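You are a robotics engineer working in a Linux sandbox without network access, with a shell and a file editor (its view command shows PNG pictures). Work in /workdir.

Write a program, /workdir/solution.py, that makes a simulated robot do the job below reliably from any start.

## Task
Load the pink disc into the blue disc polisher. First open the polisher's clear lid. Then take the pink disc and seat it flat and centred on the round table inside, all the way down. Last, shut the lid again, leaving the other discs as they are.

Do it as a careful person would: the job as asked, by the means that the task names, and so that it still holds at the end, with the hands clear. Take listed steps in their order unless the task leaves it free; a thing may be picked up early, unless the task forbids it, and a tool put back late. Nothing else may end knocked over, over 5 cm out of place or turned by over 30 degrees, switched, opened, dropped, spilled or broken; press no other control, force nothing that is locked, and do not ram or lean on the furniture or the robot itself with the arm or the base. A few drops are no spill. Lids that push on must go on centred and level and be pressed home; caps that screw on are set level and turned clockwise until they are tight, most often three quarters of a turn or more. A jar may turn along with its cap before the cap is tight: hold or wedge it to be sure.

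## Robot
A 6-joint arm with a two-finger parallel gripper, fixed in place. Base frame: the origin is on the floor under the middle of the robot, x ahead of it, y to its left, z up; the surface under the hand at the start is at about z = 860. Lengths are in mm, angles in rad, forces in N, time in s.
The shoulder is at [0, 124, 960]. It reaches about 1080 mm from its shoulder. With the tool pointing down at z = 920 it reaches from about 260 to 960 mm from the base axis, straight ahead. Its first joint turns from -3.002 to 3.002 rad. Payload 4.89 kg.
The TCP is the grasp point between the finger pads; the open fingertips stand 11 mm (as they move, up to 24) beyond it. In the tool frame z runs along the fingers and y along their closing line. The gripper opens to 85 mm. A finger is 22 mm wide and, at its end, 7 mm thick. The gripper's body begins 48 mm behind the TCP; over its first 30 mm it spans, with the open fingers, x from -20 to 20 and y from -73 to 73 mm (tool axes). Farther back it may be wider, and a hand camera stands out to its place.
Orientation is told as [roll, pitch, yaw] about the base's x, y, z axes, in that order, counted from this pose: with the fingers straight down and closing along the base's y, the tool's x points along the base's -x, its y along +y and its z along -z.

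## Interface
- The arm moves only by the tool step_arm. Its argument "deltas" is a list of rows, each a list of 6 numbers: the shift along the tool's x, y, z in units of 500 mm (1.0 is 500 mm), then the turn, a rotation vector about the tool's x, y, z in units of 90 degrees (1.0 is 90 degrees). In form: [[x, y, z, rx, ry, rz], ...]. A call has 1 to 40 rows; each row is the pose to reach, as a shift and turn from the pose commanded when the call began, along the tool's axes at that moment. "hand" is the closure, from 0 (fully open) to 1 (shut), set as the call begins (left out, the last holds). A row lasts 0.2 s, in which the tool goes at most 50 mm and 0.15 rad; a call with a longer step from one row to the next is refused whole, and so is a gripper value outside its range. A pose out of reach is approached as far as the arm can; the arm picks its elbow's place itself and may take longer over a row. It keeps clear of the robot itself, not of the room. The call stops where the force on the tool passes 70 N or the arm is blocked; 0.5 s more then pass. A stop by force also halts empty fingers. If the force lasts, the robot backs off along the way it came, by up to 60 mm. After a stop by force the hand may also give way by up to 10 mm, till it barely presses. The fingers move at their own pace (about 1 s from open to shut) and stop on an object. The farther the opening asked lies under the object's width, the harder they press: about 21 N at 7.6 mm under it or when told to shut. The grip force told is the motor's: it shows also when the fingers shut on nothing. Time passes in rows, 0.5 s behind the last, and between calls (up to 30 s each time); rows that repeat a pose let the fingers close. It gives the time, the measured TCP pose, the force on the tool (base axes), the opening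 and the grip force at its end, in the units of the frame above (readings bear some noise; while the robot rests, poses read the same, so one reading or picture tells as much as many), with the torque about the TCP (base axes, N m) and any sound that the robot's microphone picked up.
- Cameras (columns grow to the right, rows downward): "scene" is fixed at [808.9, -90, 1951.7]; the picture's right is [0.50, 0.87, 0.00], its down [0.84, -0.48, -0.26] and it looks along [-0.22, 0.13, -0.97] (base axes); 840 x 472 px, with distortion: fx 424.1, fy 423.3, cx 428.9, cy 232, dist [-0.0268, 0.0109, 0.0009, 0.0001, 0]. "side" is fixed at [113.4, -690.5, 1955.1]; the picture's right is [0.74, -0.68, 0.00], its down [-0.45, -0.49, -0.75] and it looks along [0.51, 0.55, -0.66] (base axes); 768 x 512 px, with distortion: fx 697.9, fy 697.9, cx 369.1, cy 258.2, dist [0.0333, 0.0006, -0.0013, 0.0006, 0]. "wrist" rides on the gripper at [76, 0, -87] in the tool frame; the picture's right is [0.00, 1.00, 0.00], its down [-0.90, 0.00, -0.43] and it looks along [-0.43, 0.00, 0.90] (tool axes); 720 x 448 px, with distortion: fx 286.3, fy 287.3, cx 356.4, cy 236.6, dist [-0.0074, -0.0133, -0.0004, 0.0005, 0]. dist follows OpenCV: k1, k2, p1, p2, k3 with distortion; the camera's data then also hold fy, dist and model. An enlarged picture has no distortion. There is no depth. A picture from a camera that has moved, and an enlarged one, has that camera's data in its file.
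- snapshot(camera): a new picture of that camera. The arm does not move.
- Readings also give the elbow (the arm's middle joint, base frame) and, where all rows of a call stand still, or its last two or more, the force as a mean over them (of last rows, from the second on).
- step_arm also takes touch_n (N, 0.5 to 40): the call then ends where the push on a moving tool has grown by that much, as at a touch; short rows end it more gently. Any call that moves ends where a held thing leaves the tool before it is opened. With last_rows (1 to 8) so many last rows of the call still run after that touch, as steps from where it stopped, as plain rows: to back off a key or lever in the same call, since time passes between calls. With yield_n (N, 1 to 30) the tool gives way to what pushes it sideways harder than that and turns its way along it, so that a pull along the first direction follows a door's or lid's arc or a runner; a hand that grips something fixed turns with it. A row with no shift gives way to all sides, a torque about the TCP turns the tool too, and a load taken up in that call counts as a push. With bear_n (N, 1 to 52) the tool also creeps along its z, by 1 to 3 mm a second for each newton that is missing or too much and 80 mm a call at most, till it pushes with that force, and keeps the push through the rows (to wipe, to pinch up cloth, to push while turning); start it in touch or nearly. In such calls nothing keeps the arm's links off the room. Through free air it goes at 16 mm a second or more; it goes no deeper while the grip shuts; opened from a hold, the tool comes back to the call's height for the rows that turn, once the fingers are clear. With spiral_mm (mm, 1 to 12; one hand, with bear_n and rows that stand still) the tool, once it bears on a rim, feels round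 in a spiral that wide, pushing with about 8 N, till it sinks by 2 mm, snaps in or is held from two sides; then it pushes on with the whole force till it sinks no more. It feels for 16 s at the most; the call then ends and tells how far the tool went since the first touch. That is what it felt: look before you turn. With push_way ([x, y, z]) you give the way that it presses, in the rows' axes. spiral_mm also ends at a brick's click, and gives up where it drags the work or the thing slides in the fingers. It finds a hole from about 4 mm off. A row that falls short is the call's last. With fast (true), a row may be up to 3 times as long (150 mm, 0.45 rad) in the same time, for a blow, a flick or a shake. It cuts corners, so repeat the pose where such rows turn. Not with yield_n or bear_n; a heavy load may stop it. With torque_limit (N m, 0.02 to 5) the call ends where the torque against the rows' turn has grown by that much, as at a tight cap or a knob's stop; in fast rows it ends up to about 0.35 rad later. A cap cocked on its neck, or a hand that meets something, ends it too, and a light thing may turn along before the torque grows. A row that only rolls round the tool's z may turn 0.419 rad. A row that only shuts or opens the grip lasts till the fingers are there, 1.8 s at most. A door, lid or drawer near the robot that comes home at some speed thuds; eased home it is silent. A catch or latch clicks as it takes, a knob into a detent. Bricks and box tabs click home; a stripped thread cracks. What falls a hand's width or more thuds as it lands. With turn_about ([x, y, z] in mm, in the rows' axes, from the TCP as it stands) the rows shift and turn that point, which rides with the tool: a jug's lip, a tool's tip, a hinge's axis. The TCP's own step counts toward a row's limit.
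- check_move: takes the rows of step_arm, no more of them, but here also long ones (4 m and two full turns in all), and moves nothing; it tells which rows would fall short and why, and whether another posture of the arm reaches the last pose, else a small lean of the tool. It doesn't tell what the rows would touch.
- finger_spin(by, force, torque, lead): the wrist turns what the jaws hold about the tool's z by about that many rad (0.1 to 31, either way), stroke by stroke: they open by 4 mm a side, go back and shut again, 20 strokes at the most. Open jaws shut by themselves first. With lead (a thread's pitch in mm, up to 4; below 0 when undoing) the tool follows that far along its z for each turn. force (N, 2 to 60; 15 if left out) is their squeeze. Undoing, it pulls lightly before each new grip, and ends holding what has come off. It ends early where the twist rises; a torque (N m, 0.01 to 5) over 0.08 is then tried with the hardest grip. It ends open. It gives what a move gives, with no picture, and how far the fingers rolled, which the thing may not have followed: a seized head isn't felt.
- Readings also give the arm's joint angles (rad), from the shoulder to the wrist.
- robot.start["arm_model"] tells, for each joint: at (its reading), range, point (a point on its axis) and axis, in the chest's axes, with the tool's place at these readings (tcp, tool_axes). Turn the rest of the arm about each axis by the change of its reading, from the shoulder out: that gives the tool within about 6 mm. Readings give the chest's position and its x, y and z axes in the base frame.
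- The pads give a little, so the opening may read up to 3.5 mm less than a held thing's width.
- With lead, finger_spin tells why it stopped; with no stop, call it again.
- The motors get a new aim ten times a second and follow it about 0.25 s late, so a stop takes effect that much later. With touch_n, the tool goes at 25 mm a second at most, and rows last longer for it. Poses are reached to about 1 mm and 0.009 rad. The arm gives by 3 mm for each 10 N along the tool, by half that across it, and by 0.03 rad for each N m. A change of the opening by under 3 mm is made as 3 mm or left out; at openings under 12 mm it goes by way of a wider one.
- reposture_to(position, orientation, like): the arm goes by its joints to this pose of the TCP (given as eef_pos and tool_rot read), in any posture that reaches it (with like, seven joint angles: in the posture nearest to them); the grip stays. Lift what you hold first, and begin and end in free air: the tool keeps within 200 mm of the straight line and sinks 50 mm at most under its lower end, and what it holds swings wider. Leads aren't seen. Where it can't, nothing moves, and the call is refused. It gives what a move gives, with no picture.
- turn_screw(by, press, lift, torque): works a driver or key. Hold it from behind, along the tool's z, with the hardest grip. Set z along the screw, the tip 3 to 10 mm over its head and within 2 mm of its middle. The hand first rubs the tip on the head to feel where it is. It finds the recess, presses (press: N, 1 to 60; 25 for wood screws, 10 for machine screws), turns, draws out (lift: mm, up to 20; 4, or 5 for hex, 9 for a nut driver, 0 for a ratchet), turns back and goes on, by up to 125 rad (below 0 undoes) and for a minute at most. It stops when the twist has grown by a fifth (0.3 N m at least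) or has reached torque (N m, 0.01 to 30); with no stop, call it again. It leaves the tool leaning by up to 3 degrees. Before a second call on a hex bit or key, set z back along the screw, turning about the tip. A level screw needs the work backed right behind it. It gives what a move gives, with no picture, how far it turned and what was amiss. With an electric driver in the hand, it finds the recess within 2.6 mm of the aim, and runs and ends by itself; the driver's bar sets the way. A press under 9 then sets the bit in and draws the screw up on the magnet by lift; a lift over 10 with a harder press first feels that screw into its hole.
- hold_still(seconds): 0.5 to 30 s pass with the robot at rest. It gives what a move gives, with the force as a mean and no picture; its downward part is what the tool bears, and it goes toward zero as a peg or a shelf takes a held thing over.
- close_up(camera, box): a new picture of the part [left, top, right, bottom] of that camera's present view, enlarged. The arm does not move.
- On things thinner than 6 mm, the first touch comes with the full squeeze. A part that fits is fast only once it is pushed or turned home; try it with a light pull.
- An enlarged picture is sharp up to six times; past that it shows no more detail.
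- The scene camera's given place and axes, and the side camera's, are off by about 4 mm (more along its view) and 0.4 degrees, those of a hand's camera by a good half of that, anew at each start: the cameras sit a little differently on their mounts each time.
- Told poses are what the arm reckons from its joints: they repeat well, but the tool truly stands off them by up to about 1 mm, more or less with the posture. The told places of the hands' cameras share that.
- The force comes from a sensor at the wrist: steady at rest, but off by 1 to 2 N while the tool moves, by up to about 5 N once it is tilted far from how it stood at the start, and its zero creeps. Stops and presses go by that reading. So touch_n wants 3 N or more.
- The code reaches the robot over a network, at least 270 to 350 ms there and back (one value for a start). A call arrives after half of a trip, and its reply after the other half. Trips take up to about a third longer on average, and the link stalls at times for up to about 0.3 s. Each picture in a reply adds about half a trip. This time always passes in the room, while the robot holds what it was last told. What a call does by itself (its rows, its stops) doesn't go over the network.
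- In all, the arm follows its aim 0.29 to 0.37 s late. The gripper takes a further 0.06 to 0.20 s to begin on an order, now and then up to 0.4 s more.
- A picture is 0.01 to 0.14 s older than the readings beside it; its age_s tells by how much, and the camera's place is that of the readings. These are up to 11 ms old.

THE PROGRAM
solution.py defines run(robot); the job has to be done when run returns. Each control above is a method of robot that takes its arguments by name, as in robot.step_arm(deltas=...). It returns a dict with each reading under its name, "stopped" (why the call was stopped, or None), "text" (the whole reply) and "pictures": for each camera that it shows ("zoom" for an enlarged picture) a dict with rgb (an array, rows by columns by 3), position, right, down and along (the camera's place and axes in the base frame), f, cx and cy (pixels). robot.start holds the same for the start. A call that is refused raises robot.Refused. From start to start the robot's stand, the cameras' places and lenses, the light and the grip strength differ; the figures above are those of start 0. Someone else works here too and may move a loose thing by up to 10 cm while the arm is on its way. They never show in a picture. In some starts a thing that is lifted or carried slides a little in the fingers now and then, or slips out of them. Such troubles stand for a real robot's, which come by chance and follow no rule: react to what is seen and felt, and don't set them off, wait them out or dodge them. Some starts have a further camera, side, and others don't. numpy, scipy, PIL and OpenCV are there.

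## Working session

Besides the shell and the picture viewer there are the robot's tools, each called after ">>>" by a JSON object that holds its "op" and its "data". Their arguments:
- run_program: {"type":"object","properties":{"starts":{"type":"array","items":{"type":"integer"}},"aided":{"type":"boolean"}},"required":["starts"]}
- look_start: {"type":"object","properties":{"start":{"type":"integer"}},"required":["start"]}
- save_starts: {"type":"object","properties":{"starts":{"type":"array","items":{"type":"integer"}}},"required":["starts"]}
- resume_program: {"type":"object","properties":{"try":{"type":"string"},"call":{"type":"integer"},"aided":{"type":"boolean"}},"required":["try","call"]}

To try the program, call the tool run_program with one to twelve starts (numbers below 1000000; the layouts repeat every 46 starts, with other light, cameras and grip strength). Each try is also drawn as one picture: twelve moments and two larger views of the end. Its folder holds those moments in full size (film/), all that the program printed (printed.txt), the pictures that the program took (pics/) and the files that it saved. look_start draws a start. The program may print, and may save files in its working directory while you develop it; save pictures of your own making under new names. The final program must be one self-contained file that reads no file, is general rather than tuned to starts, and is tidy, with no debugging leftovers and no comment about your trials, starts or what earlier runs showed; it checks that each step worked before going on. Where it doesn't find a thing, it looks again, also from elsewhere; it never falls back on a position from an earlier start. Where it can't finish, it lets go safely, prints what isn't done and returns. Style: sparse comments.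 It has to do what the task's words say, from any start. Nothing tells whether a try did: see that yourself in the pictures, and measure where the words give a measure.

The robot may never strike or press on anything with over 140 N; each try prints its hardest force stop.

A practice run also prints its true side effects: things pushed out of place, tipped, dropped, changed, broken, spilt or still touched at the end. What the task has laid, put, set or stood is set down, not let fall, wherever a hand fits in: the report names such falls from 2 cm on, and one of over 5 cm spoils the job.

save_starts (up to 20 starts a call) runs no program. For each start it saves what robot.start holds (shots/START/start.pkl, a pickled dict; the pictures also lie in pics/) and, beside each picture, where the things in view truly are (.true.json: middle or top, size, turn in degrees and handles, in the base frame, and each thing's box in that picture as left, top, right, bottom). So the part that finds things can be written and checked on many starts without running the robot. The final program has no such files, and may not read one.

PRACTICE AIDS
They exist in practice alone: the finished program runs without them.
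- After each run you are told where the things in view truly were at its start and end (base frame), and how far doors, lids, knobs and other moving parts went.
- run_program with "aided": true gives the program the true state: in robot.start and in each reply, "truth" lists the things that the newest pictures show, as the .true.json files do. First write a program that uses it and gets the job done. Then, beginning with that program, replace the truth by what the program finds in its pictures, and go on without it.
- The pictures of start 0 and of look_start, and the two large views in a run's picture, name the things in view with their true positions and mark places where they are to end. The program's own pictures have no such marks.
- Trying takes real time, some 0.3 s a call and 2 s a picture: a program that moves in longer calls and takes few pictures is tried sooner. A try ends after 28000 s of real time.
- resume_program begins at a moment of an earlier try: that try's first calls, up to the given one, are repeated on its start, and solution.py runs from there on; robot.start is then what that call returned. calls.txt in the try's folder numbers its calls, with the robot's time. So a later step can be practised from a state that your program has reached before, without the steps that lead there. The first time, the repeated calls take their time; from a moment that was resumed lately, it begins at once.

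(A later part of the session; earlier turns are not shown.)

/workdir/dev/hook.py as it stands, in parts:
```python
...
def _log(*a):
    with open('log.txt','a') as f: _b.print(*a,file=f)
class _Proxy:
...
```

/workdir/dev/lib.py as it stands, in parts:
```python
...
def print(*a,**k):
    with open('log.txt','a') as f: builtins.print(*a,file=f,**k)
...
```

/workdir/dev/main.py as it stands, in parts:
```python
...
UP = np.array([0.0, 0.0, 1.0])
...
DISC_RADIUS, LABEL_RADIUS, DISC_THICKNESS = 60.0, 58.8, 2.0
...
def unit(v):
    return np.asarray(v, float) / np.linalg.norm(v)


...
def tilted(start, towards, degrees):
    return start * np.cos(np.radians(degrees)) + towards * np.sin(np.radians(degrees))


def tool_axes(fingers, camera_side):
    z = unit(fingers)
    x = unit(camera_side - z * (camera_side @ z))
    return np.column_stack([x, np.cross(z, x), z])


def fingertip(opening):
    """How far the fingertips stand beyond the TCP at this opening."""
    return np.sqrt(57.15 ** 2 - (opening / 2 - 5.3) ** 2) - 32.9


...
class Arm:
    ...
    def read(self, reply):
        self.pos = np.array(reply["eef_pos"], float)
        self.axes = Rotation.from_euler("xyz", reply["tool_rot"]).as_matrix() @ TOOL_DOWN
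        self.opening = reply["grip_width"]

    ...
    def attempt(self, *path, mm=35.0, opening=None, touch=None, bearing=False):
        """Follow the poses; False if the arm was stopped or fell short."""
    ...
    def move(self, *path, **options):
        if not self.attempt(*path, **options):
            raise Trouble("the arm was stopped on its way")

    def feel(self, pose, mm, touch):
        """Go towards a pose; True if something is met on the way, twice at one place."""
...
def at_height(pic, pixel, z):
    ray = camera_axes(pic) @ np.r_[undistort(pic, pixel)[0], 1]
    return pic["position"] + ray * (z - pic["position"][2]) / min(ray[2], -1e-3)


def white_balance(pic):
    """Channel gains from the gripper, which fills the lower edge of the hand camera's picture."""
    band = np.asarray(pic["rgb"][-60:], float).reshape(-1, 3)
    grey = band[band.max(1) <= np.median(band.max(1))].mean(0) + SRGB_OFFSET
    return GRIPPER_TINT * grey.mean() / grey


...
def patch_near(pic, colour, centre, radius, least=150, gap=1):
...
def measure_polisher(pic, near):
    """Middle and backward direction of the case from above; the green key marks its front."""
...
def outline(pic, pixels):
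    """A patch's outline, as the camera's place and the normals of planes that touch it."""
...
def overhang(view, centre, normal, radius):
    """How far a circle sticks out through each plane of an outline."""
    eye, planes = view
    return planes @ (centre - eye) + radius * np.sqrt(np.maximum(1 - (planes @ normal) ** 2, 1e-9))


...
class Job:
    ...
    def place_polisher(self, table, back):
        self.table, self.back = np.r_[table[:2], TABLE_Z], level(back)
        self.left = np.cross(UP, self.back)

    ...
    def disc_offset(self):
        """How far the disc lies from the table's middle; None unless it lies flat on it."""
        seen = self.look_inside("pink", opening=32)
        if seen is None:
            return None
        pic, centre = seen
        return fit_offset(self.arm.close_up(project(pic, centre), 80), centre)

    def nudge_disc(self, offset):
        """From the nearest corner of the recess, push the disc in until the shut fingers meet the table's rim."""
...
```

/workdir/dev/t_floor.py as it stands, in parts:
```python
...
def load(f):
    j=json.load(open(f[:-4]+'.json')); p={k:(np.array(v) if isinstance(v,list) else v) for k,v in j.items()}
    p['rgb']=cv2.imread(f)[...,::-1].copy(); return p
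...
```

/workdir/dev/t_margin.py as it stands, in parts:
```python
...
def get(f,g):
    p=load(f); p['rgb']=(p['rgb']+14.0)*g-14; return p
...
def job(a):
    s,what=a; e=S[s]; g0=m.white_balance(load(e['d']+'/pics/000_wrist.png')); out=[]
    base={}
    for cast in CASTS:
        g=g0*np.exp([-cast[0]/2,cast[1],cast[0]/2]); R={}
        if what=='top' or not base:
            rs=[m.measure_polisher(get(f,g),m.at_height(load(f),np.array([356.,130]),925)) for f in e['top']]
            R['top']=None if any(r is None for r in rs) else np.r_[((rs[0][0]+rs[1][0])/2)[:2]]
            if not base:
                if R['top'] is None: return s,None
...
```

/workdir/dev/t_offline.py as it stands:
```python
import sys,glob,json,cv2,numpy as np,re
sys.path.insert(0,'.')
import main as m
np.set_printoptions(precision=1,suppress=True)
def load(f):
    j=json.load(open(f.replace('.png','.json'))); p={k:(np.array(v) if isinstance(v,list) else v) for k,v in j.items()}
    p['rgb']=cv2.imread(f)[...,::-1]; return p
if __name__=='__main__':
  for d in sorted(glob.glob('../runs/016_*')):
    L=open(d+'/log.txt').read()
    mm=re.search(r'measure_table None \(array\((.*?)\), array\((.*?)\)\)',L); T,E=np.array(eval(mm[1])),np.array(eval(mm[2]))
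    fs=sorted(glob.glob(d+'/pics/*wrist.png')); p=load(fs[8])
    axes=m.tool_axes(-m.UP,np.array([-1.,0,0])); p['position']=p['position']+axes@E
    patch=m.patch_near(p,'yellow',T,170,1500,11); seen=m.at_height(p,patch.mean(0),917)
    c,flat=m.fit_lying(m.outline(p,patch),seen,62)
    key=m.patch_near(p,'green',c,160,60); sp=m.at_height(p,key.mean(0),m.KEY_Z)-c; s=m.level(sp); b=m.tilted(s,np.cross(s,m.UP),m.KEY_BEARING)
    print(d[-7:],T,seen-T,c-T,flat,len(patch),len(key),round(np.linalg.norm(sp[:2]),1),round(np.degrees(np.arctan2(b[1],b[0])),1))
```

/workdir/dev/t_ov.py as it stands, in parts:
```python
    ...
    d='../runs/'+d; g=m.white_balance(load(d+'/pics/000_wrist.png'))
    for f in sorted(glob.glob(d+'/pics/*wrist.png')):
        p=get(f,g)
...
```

```bash
cd /workdir/runs; d=$(ls -d *_start5017 | tail -1); grep "measure_table None" $d/log.txt; sed -n '/draw_disc True/,/take_bar/p' $d/log.txt | cut -c1-165
```

```text
   >> measure_table None (array([713.6, 118.7, 917. ]), array([-0.1, -0.6, -1.3]))
   >> draw_disc True 
39 look_inside 82.4 [ 712.7  118.3 1133.9] f [ 0.9 -0.4  0.1] w 1.5 q6 -0.026  
40 look_inside truth [([713.0, 119.0, 1084.0], 90, -180.0)] [96.1]
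   >> fit_lying [713.2 118.9 917. ] 
41 lay_disc 84.3 [ 714.2  128.7 1065. ] f [0.8 0.2 0.5] w 1.5 q6 -0.01  
42 lay_disc 89.6 [ 714.   129.  1026.3] f [0.8 0.2 1.1] w 1.5 q6 -0.01 stopped in row 23: the force on the tool changed by as much as was ask 
43 lay_disc 91.1 [ 714.   129.  1026.3] f [0.8 0.1 1.1] w 1.5 q6 -0.01 stopped in row 3: the force on the tool changed by as much as was aske 
44 lay_disc 94.5 [713.3  96.8 995.5] f [0.7 0.  1.6] w 1.5 q6 -0.429  
45 lay_disc 96.4 [713.3  96.8 995.5] f [ 1.  -0.5  1.8] w 8.0 q6 -0.429  
46 lay_disc 98.2 [ 712.9   81.4 1009.3] f [1.7 0.5 1.5] w 8.0 q6 -0.459  
47 lay_disc 100.0 [ 712.9   81.3 1009.4] f [1.4 0.6 1.5] w 31.9 q6 -0.459  
48 lay_disc 104.8 [713.8  67.2 947.6] f [0.7 0.2 0.4] w 31.9 q6 -0.236  
49 lay_disc 106.6 [714.   60.6 947.6] f [0.6 0.6 0. ] w 31.9 q6 -0.236  
50 lay_disc 108.4 [ 713.7  118.6 1041.8] f [0.2 0.2 0.4] w 31.9 q6 -0.024  
   >> lay_disc None 
51 look_inside 110.0 [ 713.4  118.7 1133.7] f [ 0.1 -0.3 -0.6] w 31.9 q6 -0.024  
52 look_inside truth [([713.0, 119.0, 918.0], 0, 179.0)] [96.2]
   >> fit_lying [712.6 116.7 919. ] 
53 disc_offset truth [([713.0, 119.0, 918.0], 0, 179.0)] [96.2]
   >> disc_offset [-0.7 -2.2  0. ] 
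54 look_inside 112.2 [ 713.5  118.7 1133.6] f [ 0.2  0.1 -0.6] w 31.9 q6 -0.024  
55 look_inside truth [([713.0, 119.0, 918.0], 0, 179.0)] [96.2]
   >> fit_lying [712.6 116.6 919. ] 
56 take_bar 116.0 [ 781.9  226.9 1128. ] f [-0.4  0.   0.1] w 20.9 q6 0.988  
```

```bash
cd /workdir/dev; cat > t_tab.py <<'E'
from t_margin import *
from scipy.optimize import least_squares
import sys
d=sys.argv[1]+'/pics/'; g=m.white_balance(load(d+'000_wrist.png')); fs=sorted(glob.glob(d+'*wrist.png'))
rs=[m.measure_polisher(get(f,g),m.at_height(load(f),np.array([356.,130]),925)) for f in fs[1:3]]
b=m.unit(rs[0][1]+rs[1][1]); T=np.r_[((rs[0][0]+rs[1][0])/2+20*b)[:2],917]; l=np.cross(m.UP,b); looks=[]
for f,s in zip(fs[3:5],(l,-l)):
    p=get(f,g); looks.append((m.tool_axes(-m.UP,s),*m.outline(p,m.patch_near(p,'yellow',T,110,least=3000))))
r=least_squares(lambda p:np.concatenate([m.overhang((e+a@p[2:],pl),np.r_[p[:2],917],m.UP,62.) for a,e,pl in looks]),np.r_[T[:2],0,0,0],loss='soft_l1',f_scale=.5)
print(r.x.round(2).tolist(),b.round(4).tolist(),g.round(3).tolist())
E
python3 t_tab.py ../runs/048_start5017; cat exp_nudge.py | head -30
```

```text
[713.88, 118.7, -0.06, -0.65, -1.24] [0.7052, 0.709, 0.0] [0.997, 0.994, 1.01]

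def run(robot):
    r=_Proxy(robot); job=Job(r); arm=job.arm
    
    if arm.pos[0]>750: job.place_polisher(np.array([784.4,120.8]),np.array([1,1,0.])); arm.camera_error=np.array([-2.6,2.3,1.6])
    else: job.place_polisher(np.array([715.5,121.2]),np.array([1,1,0.])); arm.camera_error=np.array([-3,-2.6,3.9])
    def push(corner,tilt,start,end,h,touch=5):
        side=np.cross(UP,corner)
        axes = tool_axes(tilted(-UP, corner, tilt), -side * np.sign(side @ job.back))
        inner_edge = fingertip(0) * axes[:, 2] - 7 * tilted(corner, UP, tilt)
        def at(radius, height): return job.table + radius * corner + height * UP - inner_edge, axes
        _log('PUSH',corner,tilt,start,end,h)
        arm.move(at(30, 90), at(start, 25), opening=0)
        if not arm.feel(at(start, h), mm=3, touch=4):
            arm.attempt(at(end, h), mm=0.7, touch=touch)
        arm.move(at(start, h+2), mm=2); arm.move(at(start, 30), at(30, 90))
        return job.disc_offset()
    Y=np.array([0,1.,0])
    off=job.disc_offset()
    for tilt,h in [(t,h) for t in (14,18,21) for h in (-1.5,-2.7,-4)]:
        if off[1]>-3.3: off=push(Y,25,70,60,-3)
        o0=off; off=push(-Y,tilt,min(68,63-off[1]),60,h); _log('RESULT',tilt,h,o0,off)
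```

```bash
cd /workdir/dev; cat > exp_n2.py <<'E'

def white_balance(pic): return np.array([0.997, 0.994, 1.01])
def run(robot):
    r=_Proxy(robot); r.start=dict(robot.hold_still(seconds=0.5),pictures={'wrist':None}); job=Job(r); arm=job.arm
    job.place_polisher(np.array([713.88,118.7]),np.array([0.7052,0.709,0.])); arm.camera_error=np.array([-.06,-.65,-1.24])
    off=job.disc_offset()
    for _ in range(2):
        job.nudge_disc(off); off=job.disc_offset()
E
cat main.py hook.py exp_n2.py > ../solution.py
```

```text
(no output)
```

>>> {"op": "resume_program", "data": {"try": "048_start5017", "call": 53, "aided": true}}

```text
start 5017: the program ran to its end; ended at 143 s after 20 calls; force stops 0; side effects: none; picture: runs/050_start5017/film.png
truly, at the start (base frame, mm): disc polisher lid middle [712.0, 118.0, 940.0], turned to -0.0 degrees (shut 0.0, open 100.0); disc middle [797.0, -193.0, 926.0], turned -45.0 degrees; disc polisher well top [714.0, 120.0, 917.0], turned -45.0 degrees; disc middle [734.0, -256.0, 926.0], turned -45.0 degrees
truly, at the end (base frame, mm): disc polisher lid middle [778.0, 184.0, 1019.0], turned to 96.3 degrees (shut 0.0, open 100.0); disc middle [715.0, 117.0, 918.0], turned -180.0 degrees; disc polisher well top [714.0, 120.0, 917.0], turned -45.0 degrees; disc polisher table middle [714.0, 120.0, 914.0], turned to 0.5 degrees (shut 0.0, open 360.0); disc polisher clean key middle [673.0, 9.0, 939.0], slid to -0.0 (shut 0.0, open 3.0); disc polisher repair key middle [602.0, 79.0, 939.0], slid to -0.0 (shut 0.0, open 3.0); disc polisher middle [700.0, 106.0, 897.0], turned -45.0 degrees; disc copier verify key middle [471.0, 216.0, 1037.0], slid to -0.0 (shut 0.0, open 3.0); disc polisher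 plug middle [914.0, 222.0, 955.0], turned -45.0 degrees; disc polisher cord middle [865.0, 202.0, 876.0]; disc copier middle [530.0, 332.0, 980.0], turned -45.0 degrees; disc copier upper tray middle [481.0, 283.0, 968.0], slid to 0.0 (shut 0.0, open 150.0); disc copier plug middle [716.0, 420.0, 955.0], turned -45.0 degrees; disc copier copy key middle [414.0, 273.0, 1037.0], slid to -0.0 (shut 0.0, open 3.0); disc middle [861.0, -129.0, 926.0], turned -45.0 degrees; disc middle [829.0, -161.0, 926.0], turned -45.0 degrees
truly, parts that move: disc polisher lid turns from 0 (shut) to 100 (open) degrees: -0 at the start, -0 to 96.9 on the way, 96.3 at the end; disc polisher repair key slides from 0 (shut) to 3 (open) mm: -0 at the start, -0 to -0 on the way, -0 at the end; disc polisher clean key slides from 0 (shut) to 3 (open) mm: -0 at the start, -0 to -0 on the way, -0 at the end; disc copier verify key slides from 0 (shut) to 3 (open) mm: -0 at the start, -0 to -0 on the way, -0 at the end; disc copier upper tray slides from 0 (shut) to 150 (open) mm: 0 at the start, 0 to 0 on the way, 0 at the end; disc copier copy key slides from 0 (shut) to 3 (open) mm: -0 at the start, -0 to -0 on the way, -0 at the end; disc copier lower tray slides from 0 (shut) to 150 (open) mm: 0 at the start, 0 to 0 on the way, 0 at the end; transfer bench third top drawer slides from 0 (shut) to 400 (open) mm: 0 at the start, 0 to 0 on the way, 0 at the end
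```

```bash
cd /workdir/runs; d=$(ls -d *_start5017 | tail -1); cut -c1-165 $d/log.txt
```

```text
1 look_inside 110.7 [ 714.2  118.4 1133.7] f [-0.4  0.  -0.5] w 31.9 q6 -0.021  
2 look_inside truth [([715.0, 116.0, 918.0], 0, -180.0)] [96.3]
   >> fit_lying [714.4 113.8 919. ] 
3 disc_offset truth [([715.0, 116.0, 918.0], 0, -180.0)] [96.3]
   >> disc_offset [ 0.7 -5.2  0. ] 
4 nudge_disc 114.2 [714.3  51.  967.6] f [0.1 0.1 0.3] w 0.0 q6 0.0  
5 nudge_disc 117.2 [714.2  50.9 940.3] f [-0.6  0.2  0.1] w 0.0 q6 0.0  
6 nudge_disc 121.0 [714.6  60.  941.3] f [-0.1 -2.4  3.4] w 0.0 q6 0.016  
7 nudge_disc 123.0 [713.6  51.6 942.9] f [ 0.  -0.1 -0.2] w 0.0 q6 0.002  
8 nudge_disc 124.8 [ 713.8   90.5 1031.7] f [-0.1  0.  -0.1] w 0.0 q6 0.052  
9 look_inside 126.6 [ 713.7  118.7 1134. ] f [ 0.5  0.  -0.3] w 31.9 q6 -0.024  
10 look_inside truth [([715.0, 117.0, 918.0], 0, -180.0)] [96.3]
   >> fit_lying [714.3 114.8 919. ] 
11 disc_offset truth [([715.0, 117.0, 918.0], 0, -180.0)] [96.3]
   >> disc_offset [ 0.7 -4.1  0. ] 
12 nudge_disc 129.9 [714.   52.9 966.7] f [ 0.3  0.1 -0.2] w 0.0 q6 -0.002  
13 nudge_disc 132.7 [714.1  52.3 939.5] f [-0.1  0.2  0.3] w 0.0 q6 0.0  
14 nudge_disc 136.1 [714.1  59.6 941.2] f [ 0.3 -2.3  2.2] w 0.0 q6 0.014  
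15 nudge_disc 138.1 [713.8  52.7 942.8] f [-0.2  0.3 -0.2] w 0.0 q6 0.002  
16 nudge_disc 139.9 [ 713.5   89.8 1032.5] f [ 0.1  0.2 -0.4] w 0.0 q6 0.056  
17 look_inside 141.8 [ 713.8  118.1 1133.8] f [ 0.4 -0.4 -0.2] w 31.9 q6 -0.028  
18 look_inside truth [([715.0, 117.0, 918.0], 0, -180.0)] [96.3]
   >> fit_lying [714.5 115.3 919. ] 
19 disc_offset truth [([715.0, 117.0, 918.0], 0, -180.0)] [96.3]
   >> disc_offset [ 0.6 -3.7  0. ] 
```

```bash
cd /workdir/runs; grep -l "RESULT" */log.txt; for f in $(grep -l RESULT */log.txt); do echo $f; grep -A4 "PUSH" $f | grep -v "^--" | awk '/PUSH/{p=$0;n=0;next}{n++; if(n==2||n==3) s[n]=$0; if(n==4){print p; print "    " substr(s[2],1,110); print "    " substr(s[3],1,110)}}' | head -0; grep RESULT $f; done; echo; grep -h -B1 -A9 "nudge_disc.* w 0.0" 03[0-9]_*/log.txt | grep "nudge_disc\|disc_offset \[" | cut -c1-120 | head -48
```

```text
017_start14/log.txt
017_start19/log.txt
017_start24/log.txt
017_start28/log.txt
025_start37/log.txt
017_start14/log.txt
RESULT h 70 off 3.1 -> 7 -11 34 90 -45.0
017_start19/log.txt
RESULT h 83 off 3.0 -> -26 -1 21 120 -45.0
017_start24/log.txt
RESULT h 69 off -2.2 -> 32 -8 20 59 -50.0
017_start28/log.txt
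RESULT h 70 off 3.1 -> 7 14 34 90 -45.0
025_start37/log.txt
RESULT 14 -1.5 [ 0.5 -3.8  0. ] [ 0.5 -2.4  0. ]
RESULT 14 -2.7 [ 0.3 -4.3  0. ] [ 0.3 -1.5  0. ]
RESULT 14 -4 [ 0.5 -4.3  0. ] [ 0.7 -2.2  0. ]
RESULT 18 -1.5 [ 0.7 -4.6  0. ] [ 0.8 -1.1  0. ]
RESULT 18 -2.7 [ 0.6 -4.3  0. ] [ 1.1 -2.1  0. ]
RESULT 18 -4 [ 0.9 -4.2  0. ] [ 0.8 -2.5  0. ]
RESULT 21 -1.5 [ 0.7 -4.1  0. ] [ 1.  -1.5  0. ]
RESULT 21 -2.7 [ 0.8 -4.1  0. ] [ 0.9 -1.3  0. ]
RESULT 21 -4 [ 0.6 -4.1  0. ] [ 0.3 -2.6  0. ]

   >> disc_offset [-1.6  2.   0. ] 
54 nudge_disc 114.1 [749.6 151.  967.2] f [-1.7  0.1 -0.1] w 0.0 q6 -0.103  
55 nudge_disc 117.1 [749.3 150.4 939.8] f [-1.2  0.2 -0.4] w 0.0 q6 -0.103  
56 nudge_disc 119.8 [748.9 144.  940.9] f [-1.5  1.8  2.6] w 0.0 q6 -0.117  
57 nudge_disc 121.6 [749.4 150.2 943.2] f [-1.  -0.9 -0.6] w 0.0 q6 -0.101  
58 nudge_disc 123.2 [ 749.4  113.1 1032.3] f [-1.2 -0.5 -0.6] w 0.0 q6 -0.168  
   >> disc_offset [-1.5  1.1  0. ] 
   >> disc_offset [ 2.  -1.6  0. ] 
54 nudge_disc 116.6 [815.  153.5 966.8] f [-0.2  0.2  0.9] w 0.0 q6 -1.543  
55 nudge_disc 119.4 [814.4 154.3 940. ] f [-0.9 -0.2  0.3] w 0.0 q6 -1.543  
56 nudge_disc 122.1 [808.7 154.8 941.1] f [1. 0. 2.] w 0.0 q6 -1.541  
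57 nudge_disc 123.9 [814.4 153.8 942.9] f [-1.4  0.1  0.2] w 0.0 q6 -1.543  
58 nudge_disc 125.4 [ 778.4  154.3 1031.9] f [-1.  -0.5 -0.4] w 0.0 q6 -1.541  
   >> disc_offset [ 1.9 -1.6  0. ] 
62 nudge_disc 134.7 [814.  154.3 966.5] f [-0.6 -0.4  0.4] w 0.0 q6 -1.543  
63 nudge_disc 137.5 [814.3 154.7 940.4] f [-0.9  0.2  0.6] w 0.0 q6 -1.541  
64 nudge_disc 140.2 [808.8 153.5 940.8] f [ 0.2 -0.1  1.1] w 0.0 q6 -1.543  
65 nudge_disc 142.0 [814.  154.2 943.6] f [-0.3 -0.2  0.5] w 0.0 q6 -1.543  
66 nudge_disc 143.5 [ 778.8  154.3 1031.8] f [-1.2  0.1  0.2] w 0.0 q6 -1.541  
   >> disc_offset [ 1.7 -1.7  0. ] 
70 nudge_disc 152.8 [813.7 154.5 966.8] f [-0.7 -0.1  0.7] w 0.0 q6 -1.541  
71 nudge_disc 155.5 [814.3 154.2 940.2] f [-0.7  0.2  0.5] w 0.0 q6 -1.541  
72 nudge_disc 158.3 [809.1 153.6 940.5] f [ 0.  -0.2  1.6] w 0.0 q6 -1.543  
73 nudge_disc 160.1 [814.  154.6 943.5] f [-0.1 -0.3  0.4] w 0.0 q6 -1.541  
74 nudge_disc 161.7 [ 778.   154.3 1030.7] f [ 0.   0.4 -0.3] w 0.0 q6 -1.541  
   >> disc_offset [ 1.6 -1.6  0. ] 
```

```bash
cd /workdir/dev; cat > exp_n3.py <<'E'

def white_balance(pic): return np.array([0.997, 0.994, 1.01])
def run(robot):
    r=_Proxy(robot); r.start=dict(robot.hold_still(seconds=0.5),pictures={'wrist':None}); job=Job(r); arm=job.arm
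    job.place_polisher(np.array([713.88,118.7]),np.array([0.7052,0.709,0.])); arm.camera_error=np.array([-.06,-.65,-1.24])
    def drag(off,shift,press):
        axes=tool_axes(-UP,job.left-job.back); p=job.table+off+(2+fingertip(0))*UP
        arm.move((p+12*UP,axes),opening=0)
        arm.feel((p-4*UP,axes),mm=1,touch=3)
        q=arm.pos-press*UP
        arm.attempt((q,axes),(q+shift,axes),mm=0.5,bearing=True)
        arm.move((arm.pos+12*UP,axes),mm=3)
        o=job.disc_offset(); _log('RESULT drag',shift,press,off,o); return o
    off=job.disc_offset()
    off=drag(off,-off,1.0)
    off=drag(off,np.array([3.,0,0]),2.0)
    off=drag(off,-off,0.5)
    off=drag(off,np.array([0,-4.,0]),1.0)
    def push(off,end,h,touch):
        corner=np.array([0,-1.,0]); side=np.cross(UP,corner)
        axes = tool_axes(tilted(-UP, corner, 20), -side * np.sign(side @ job.back))
        inner_edge = fingertip(0) * axes[:, 2] - 7 * tilted(corner, UP, 20)
        def at(radius, height): return job.table + radius * corner + height * UP - inner_edge, axes
        start = min(DISC_RADIUS + off @ corner + 4, 69)
        arm.move(at(30, 90), at(start, 25), opening=0)
        arm.feel(at(start, h), mm=3, touch=4)
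        arm.attempt(at(end, h), mm=0.7, touch=touch)
        arm.move(at(start, 2), mm=2); arm.move(at(start, 30), at(30, 90))
        o=job.disc_offset(); _log('RESULT push',end,h,touch,off,o); return o
    off=push(off,56,-2,6)
E
cat main.py hook.py exp_n3.py > ../solution.py
```

```text
(no output)
```

>>> {"op": "resume_program", "data": {"try": "048_start5017", "call": 53, "aided": true}}

```text
start 5017: the program ran to its end; ended at 195 s after 44 calls; force stops 0; side effects: none; picture: runs/051_start5017/film.png
truly, at the start (base frame, mm): disc polisher lid middle [712.0, 118.0, 940.0], turned to -0.0 degrees (shut 0.0, open 100.0); disc middle [797.0, -193.0, 926.0], turned -45.0 degrees; disc polisher well top [714.0, 120.0, 917.0], turned -45.0 degrees; disc middle [734.0, -256.0, 926.0], turned -45.0 degrees
truly, at the end (base frame, mm): disc polisher lid middle [778.0, 185.0, 1019.0], turned to 96.5 degrees (shut 0.0, open 100.0); disc middle [716.0, 119.0, 918.0], turned -170.0 degrees; disc polisher well top [714.0, 120.0, 917.0], turned -45.0 degrees; disc polisher table middle [714.0, 120.0, 914.0], turned to 10.0 degrees (shut 0.0, open 360.0); disc polisher clean key middle [673.0, 9.0, 939.0], slid to -0.0 (shut 0.0, open 3.0); disc polisher repair key middle [602.0, 79.0, 939.0], slid to -0.0 (shut 0.0, open 3.0); disc polisher middle [700.0, 106.0, 897.0], turned -45.0 degrees; disc copier verify key middle [471.0, 216.0, 1037.0], slid to -0.0 (shut 0.0, open 3.0); disc polisher plug middle [914.0, 222.0, 955.0], turned -45.0 degrees; disc polisher cord middle [865.0, 202.0, 876.0]; disc copier middle [530.0, 332.0, 980.0], turned -45.0 degrees; disc copier upper tray middle [481.0, 283.0, 968.0], slid to 0.0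 (shut 0.0, open 150.0); disc copier plug middle [716.0, 420.0, 955.0], turned -45.0 degrees; disc copier copy key middle [414.0, 273.0, 1037.0], slid to -0.0 (shut 0.0, open 3.0); disc middle [861.0, -129.0, 926.0], turned -45.0 degrees; disc middle [829.0, -161.0, 926.0], turned -45.0 degrees
truly, parts that move: disc polisher lid turns from 0 (shut) to 100 (open) degrees: -0 at the start, -0 to 96.5 on the way, 96.5 at the end; disc polisher table turns from 0 (shut) to 360 (open) degrees: 0.3 at the start, 0.3 to 14.1 on the way, 10 at the end; disc polisher clean key slides from 0 (shut) to 3 (open) mm: -0 at the start, -0 to -0 on the way, -0 at the end; disc polisher repair key slides from 0 (shut) to 3 (open) mm: -0 at the start, -0 to -0 on the way, -0 at the end; disc copier verify key slides from 0 (shut) to 3 (open) mm: -0 at the start, -0 to -0 on the way, -0 at the end; disc copier upper tray slides from 0 (shut) to 150 (open) mm: 0 at the start, 0 to 0 on the way, 0 at the end; disc copier copy key slides from 0 (shut) to 3 (open) mm: -0 at the start, -0 to -0 on the way, -0 at the end; disc copier lower tray slides from 0 (shut) to 150 (open) mm: 0 at the start, 0 to 0 on the way, 0 at the end
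```

```bash
cd /workdir/runs; d=$(ls -d *_start5017 | tail -1); grep -v "look_inside\|fit_lying\|>> disc_off" $d/log.txt | cut -c1-110
```

```text
3 disc_offset truth [([715.0, 116.0, 918.0], 0, -180.0)] [96.3]
4 drag 113.9 [714.4 113.6 955.5] f [0.3 0.1 0.7] w 0.0 q6 -0.031  
5 drag 118.3 [715.  113.2 941.8] f [0.2 0.3 0.9] w 0.0 q6 -0.031 stopped in row 17: the force on the tool chan
6 drag 119.8 [715.1 113.1 941.8] f [0.8 0.2 1. ] w 0.0 q6 -0.033 stopped in row 3: the force on the tool chang
7 drag 123.5 [714.4 117.9 941.7] f [ 1.2 -1.8  2.7] w 0.0 q6 -0.03  
8 drag 125.5 [713.8 118.3 953.1] f [ 0.8 -0.3 -0.7] w 0.0 q6 -0.031  
11 disc_offset truth [([715.0, 116.0, 918.0], 0, -176.0)] [96.3]
RESULT drag [-0.7  5.2 -0. ] 1.0 [ 0.7 -5.2  0. ] [ 0.7 -4.9  0. ]
12 drag 130.8 [715.  113.4 955.5] f [0.2 0.  0.2] w 0.0 q6 -0.038  
13 drag 135.0 [715.1 114.  941.6] f [0.4 0.5 1.7] w 0.0 q6 -0.037 stopped in row 17: the force on the tool cha
14 drag 136.6 [714.7 113.9 941.6] f [-0.1 -0.3  1. ] w 0.0 q6 -0.028 stopped in row 3: the force on the tool c
15 drag 139.6 [716.9 114.1 941.6] f [-2.  -0.3  5.7] w 0.0 q6 -0.028  
16 drag 141.6 [717.  114.1 953.7] f [0.7 0.3 0.3] w 0.0 q6 -0.028  
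19 disc_offset truth [([716.0, 116.0, 918.0], 0, -174.0)] [96.4]
RESULT drag [3. 0. 0.] 2.0 [ 0.7 -4.9  0. ] [ 1.4 -4.7  0. ]
20 drag 147.0 [715.5 114.2 955.1] f [ 0.3 -0.1 -0.2] w 0.0 q6 -0.035  
21 drag 151.3 [715.6 114.  942. ] f [ 0.4 -0.1  0.9] w 0.0 q6 -0.035 stopped in row 17: the force on the tool 
22 drag 153.0 [715.2 113.8 941.7] f [0.6 0.4 0.8] w 0.0 q6 -0.03 stopped in row 4: the force on the tool chang
23 drag 156.2 [714.5 117.6 941.9] f [ 1.  -1.3  3. ] w 0.0 q6 -0.03  
24 drag 158.2 [714.5 118.  954.3] f [ 0.6 -0.6  0.3] w 0.0 q6 -0.03  
27 disc_offset truth [([716.0, 117.0, 918.0], 0, -166.0)] [96.4]
RESULT drag [-1.4  4.7 -0. ] 0.5 [ 1.4 -4.7  0. ] [ 1.7 -4.3  0. ]
28 drag 163.6 [716.  114.  954.7] f [0.4 0.4 1. ] w 0.0 q6 -0.035  
29 drag 167.6 [716.2 114.3 941.9] f [ 0.3 -0.4  1.1] w 0.0 q6 -0.035 stopped in row 16: the force on the tool 
30 drag 169.0 [716.  114.4 942. ] f [ 0.  -0.3  1.1] w 0.0 q6 -0.028 stopped in row 3: the force on the tool c
31 drag 172.0 [715.6 111.5 941.7] f [-0.7  1.1  2.6] w 0.0 q6 -0.04  
32 drag 174.1 [715.1 111.7 953.3] f [-0.2  0.4 -0.5] w 0.0 q6 -0.038  
35 disc_offset truth [([716.0, 116.0, 918.0], 0, -170.0)] [96.5]
RESULT drag [ 0. -4.  0.] 1.0 [ 1.7 -4.3  0. ] [ 1.6 -4.7  0. ]
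36 push 179.7 [713.9  51.8 967.1] f [-0.4 -0.6  0.1] w 0.0 q6 0.002  
37 push 182.7 [713.8  51.5 939.7] f [-0.2 -0.5 -0.1] w 0.0 q6 0.002  
38 push 187.5 [714.4  63.4 941.4] f [ 0.3 -1.8  3.8] w 0.0 q6 0.023  
39 push 189.9 [714.1  52.3 943. ] f [ 0.  -0.4  0. ] w 0.0 q6 0.003  
40 push 191.7 [ 713.2   90.5 1031.2] f [-0.2 -0.3  0.1] w 0.0 q6 0.059  
43 disc_offset truth [([716.0, 119.0, 918.0], 0, -170.0)] [96.5]
RESULT push 56 -2 6 [ 1.6 -4.7  0. ] [ 1.7 -2.   0. ]
```

```bash
cd /workdir/runs; python3 - <<'E'
import glob,re,numpy as np
T=np.array([(749.5,155.8),(714.1,120.4),(784.8,120.3),(749.5,85.1),(784.8,191.0)])
E=[];N=[]
for f in sorted(glob.glob('0[2-5]*/log.txt')):
    L=open(f).read()
    M=re.findall(r'disc_offset truth \[\(\[(.*?)\], 0,.*\n\s+>> disc_offset \[(.*?)\]',L)
    for k,(a,b) in enumerate(M):
        c=np.array(eval(a))[:2]; o=np.array(b.split(),float)[:2]; t=c-T[np.linalg.norm(T-c,axis=1).argmin()]
        if np.linalg.norm(t)<9: E.append(np.r_[t,o-t,k])
E=np.array(E); print(len(E),'err mean',E[:,2:4].mean(0).round(2),'std',E[:,2:4].std(0).round(2))
F=E[E[:,4]==0]; print('first landing true',len(F),F[:,:2].mean(0).round(2),F[:,:2].std(0).round(2))
for i in (0,1): print(np.polyfit(E[:,i],E[:,i]+E[:,2+i],1).round(2))
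E
```

```text
140 err mean [-0.29 -0.49] std [0.59 0.36]
first landing true 40 [-0.35 -0.96] [2.54 1.82]
[ 0.92 -0.33]
[ 1.01 -0.48]
```

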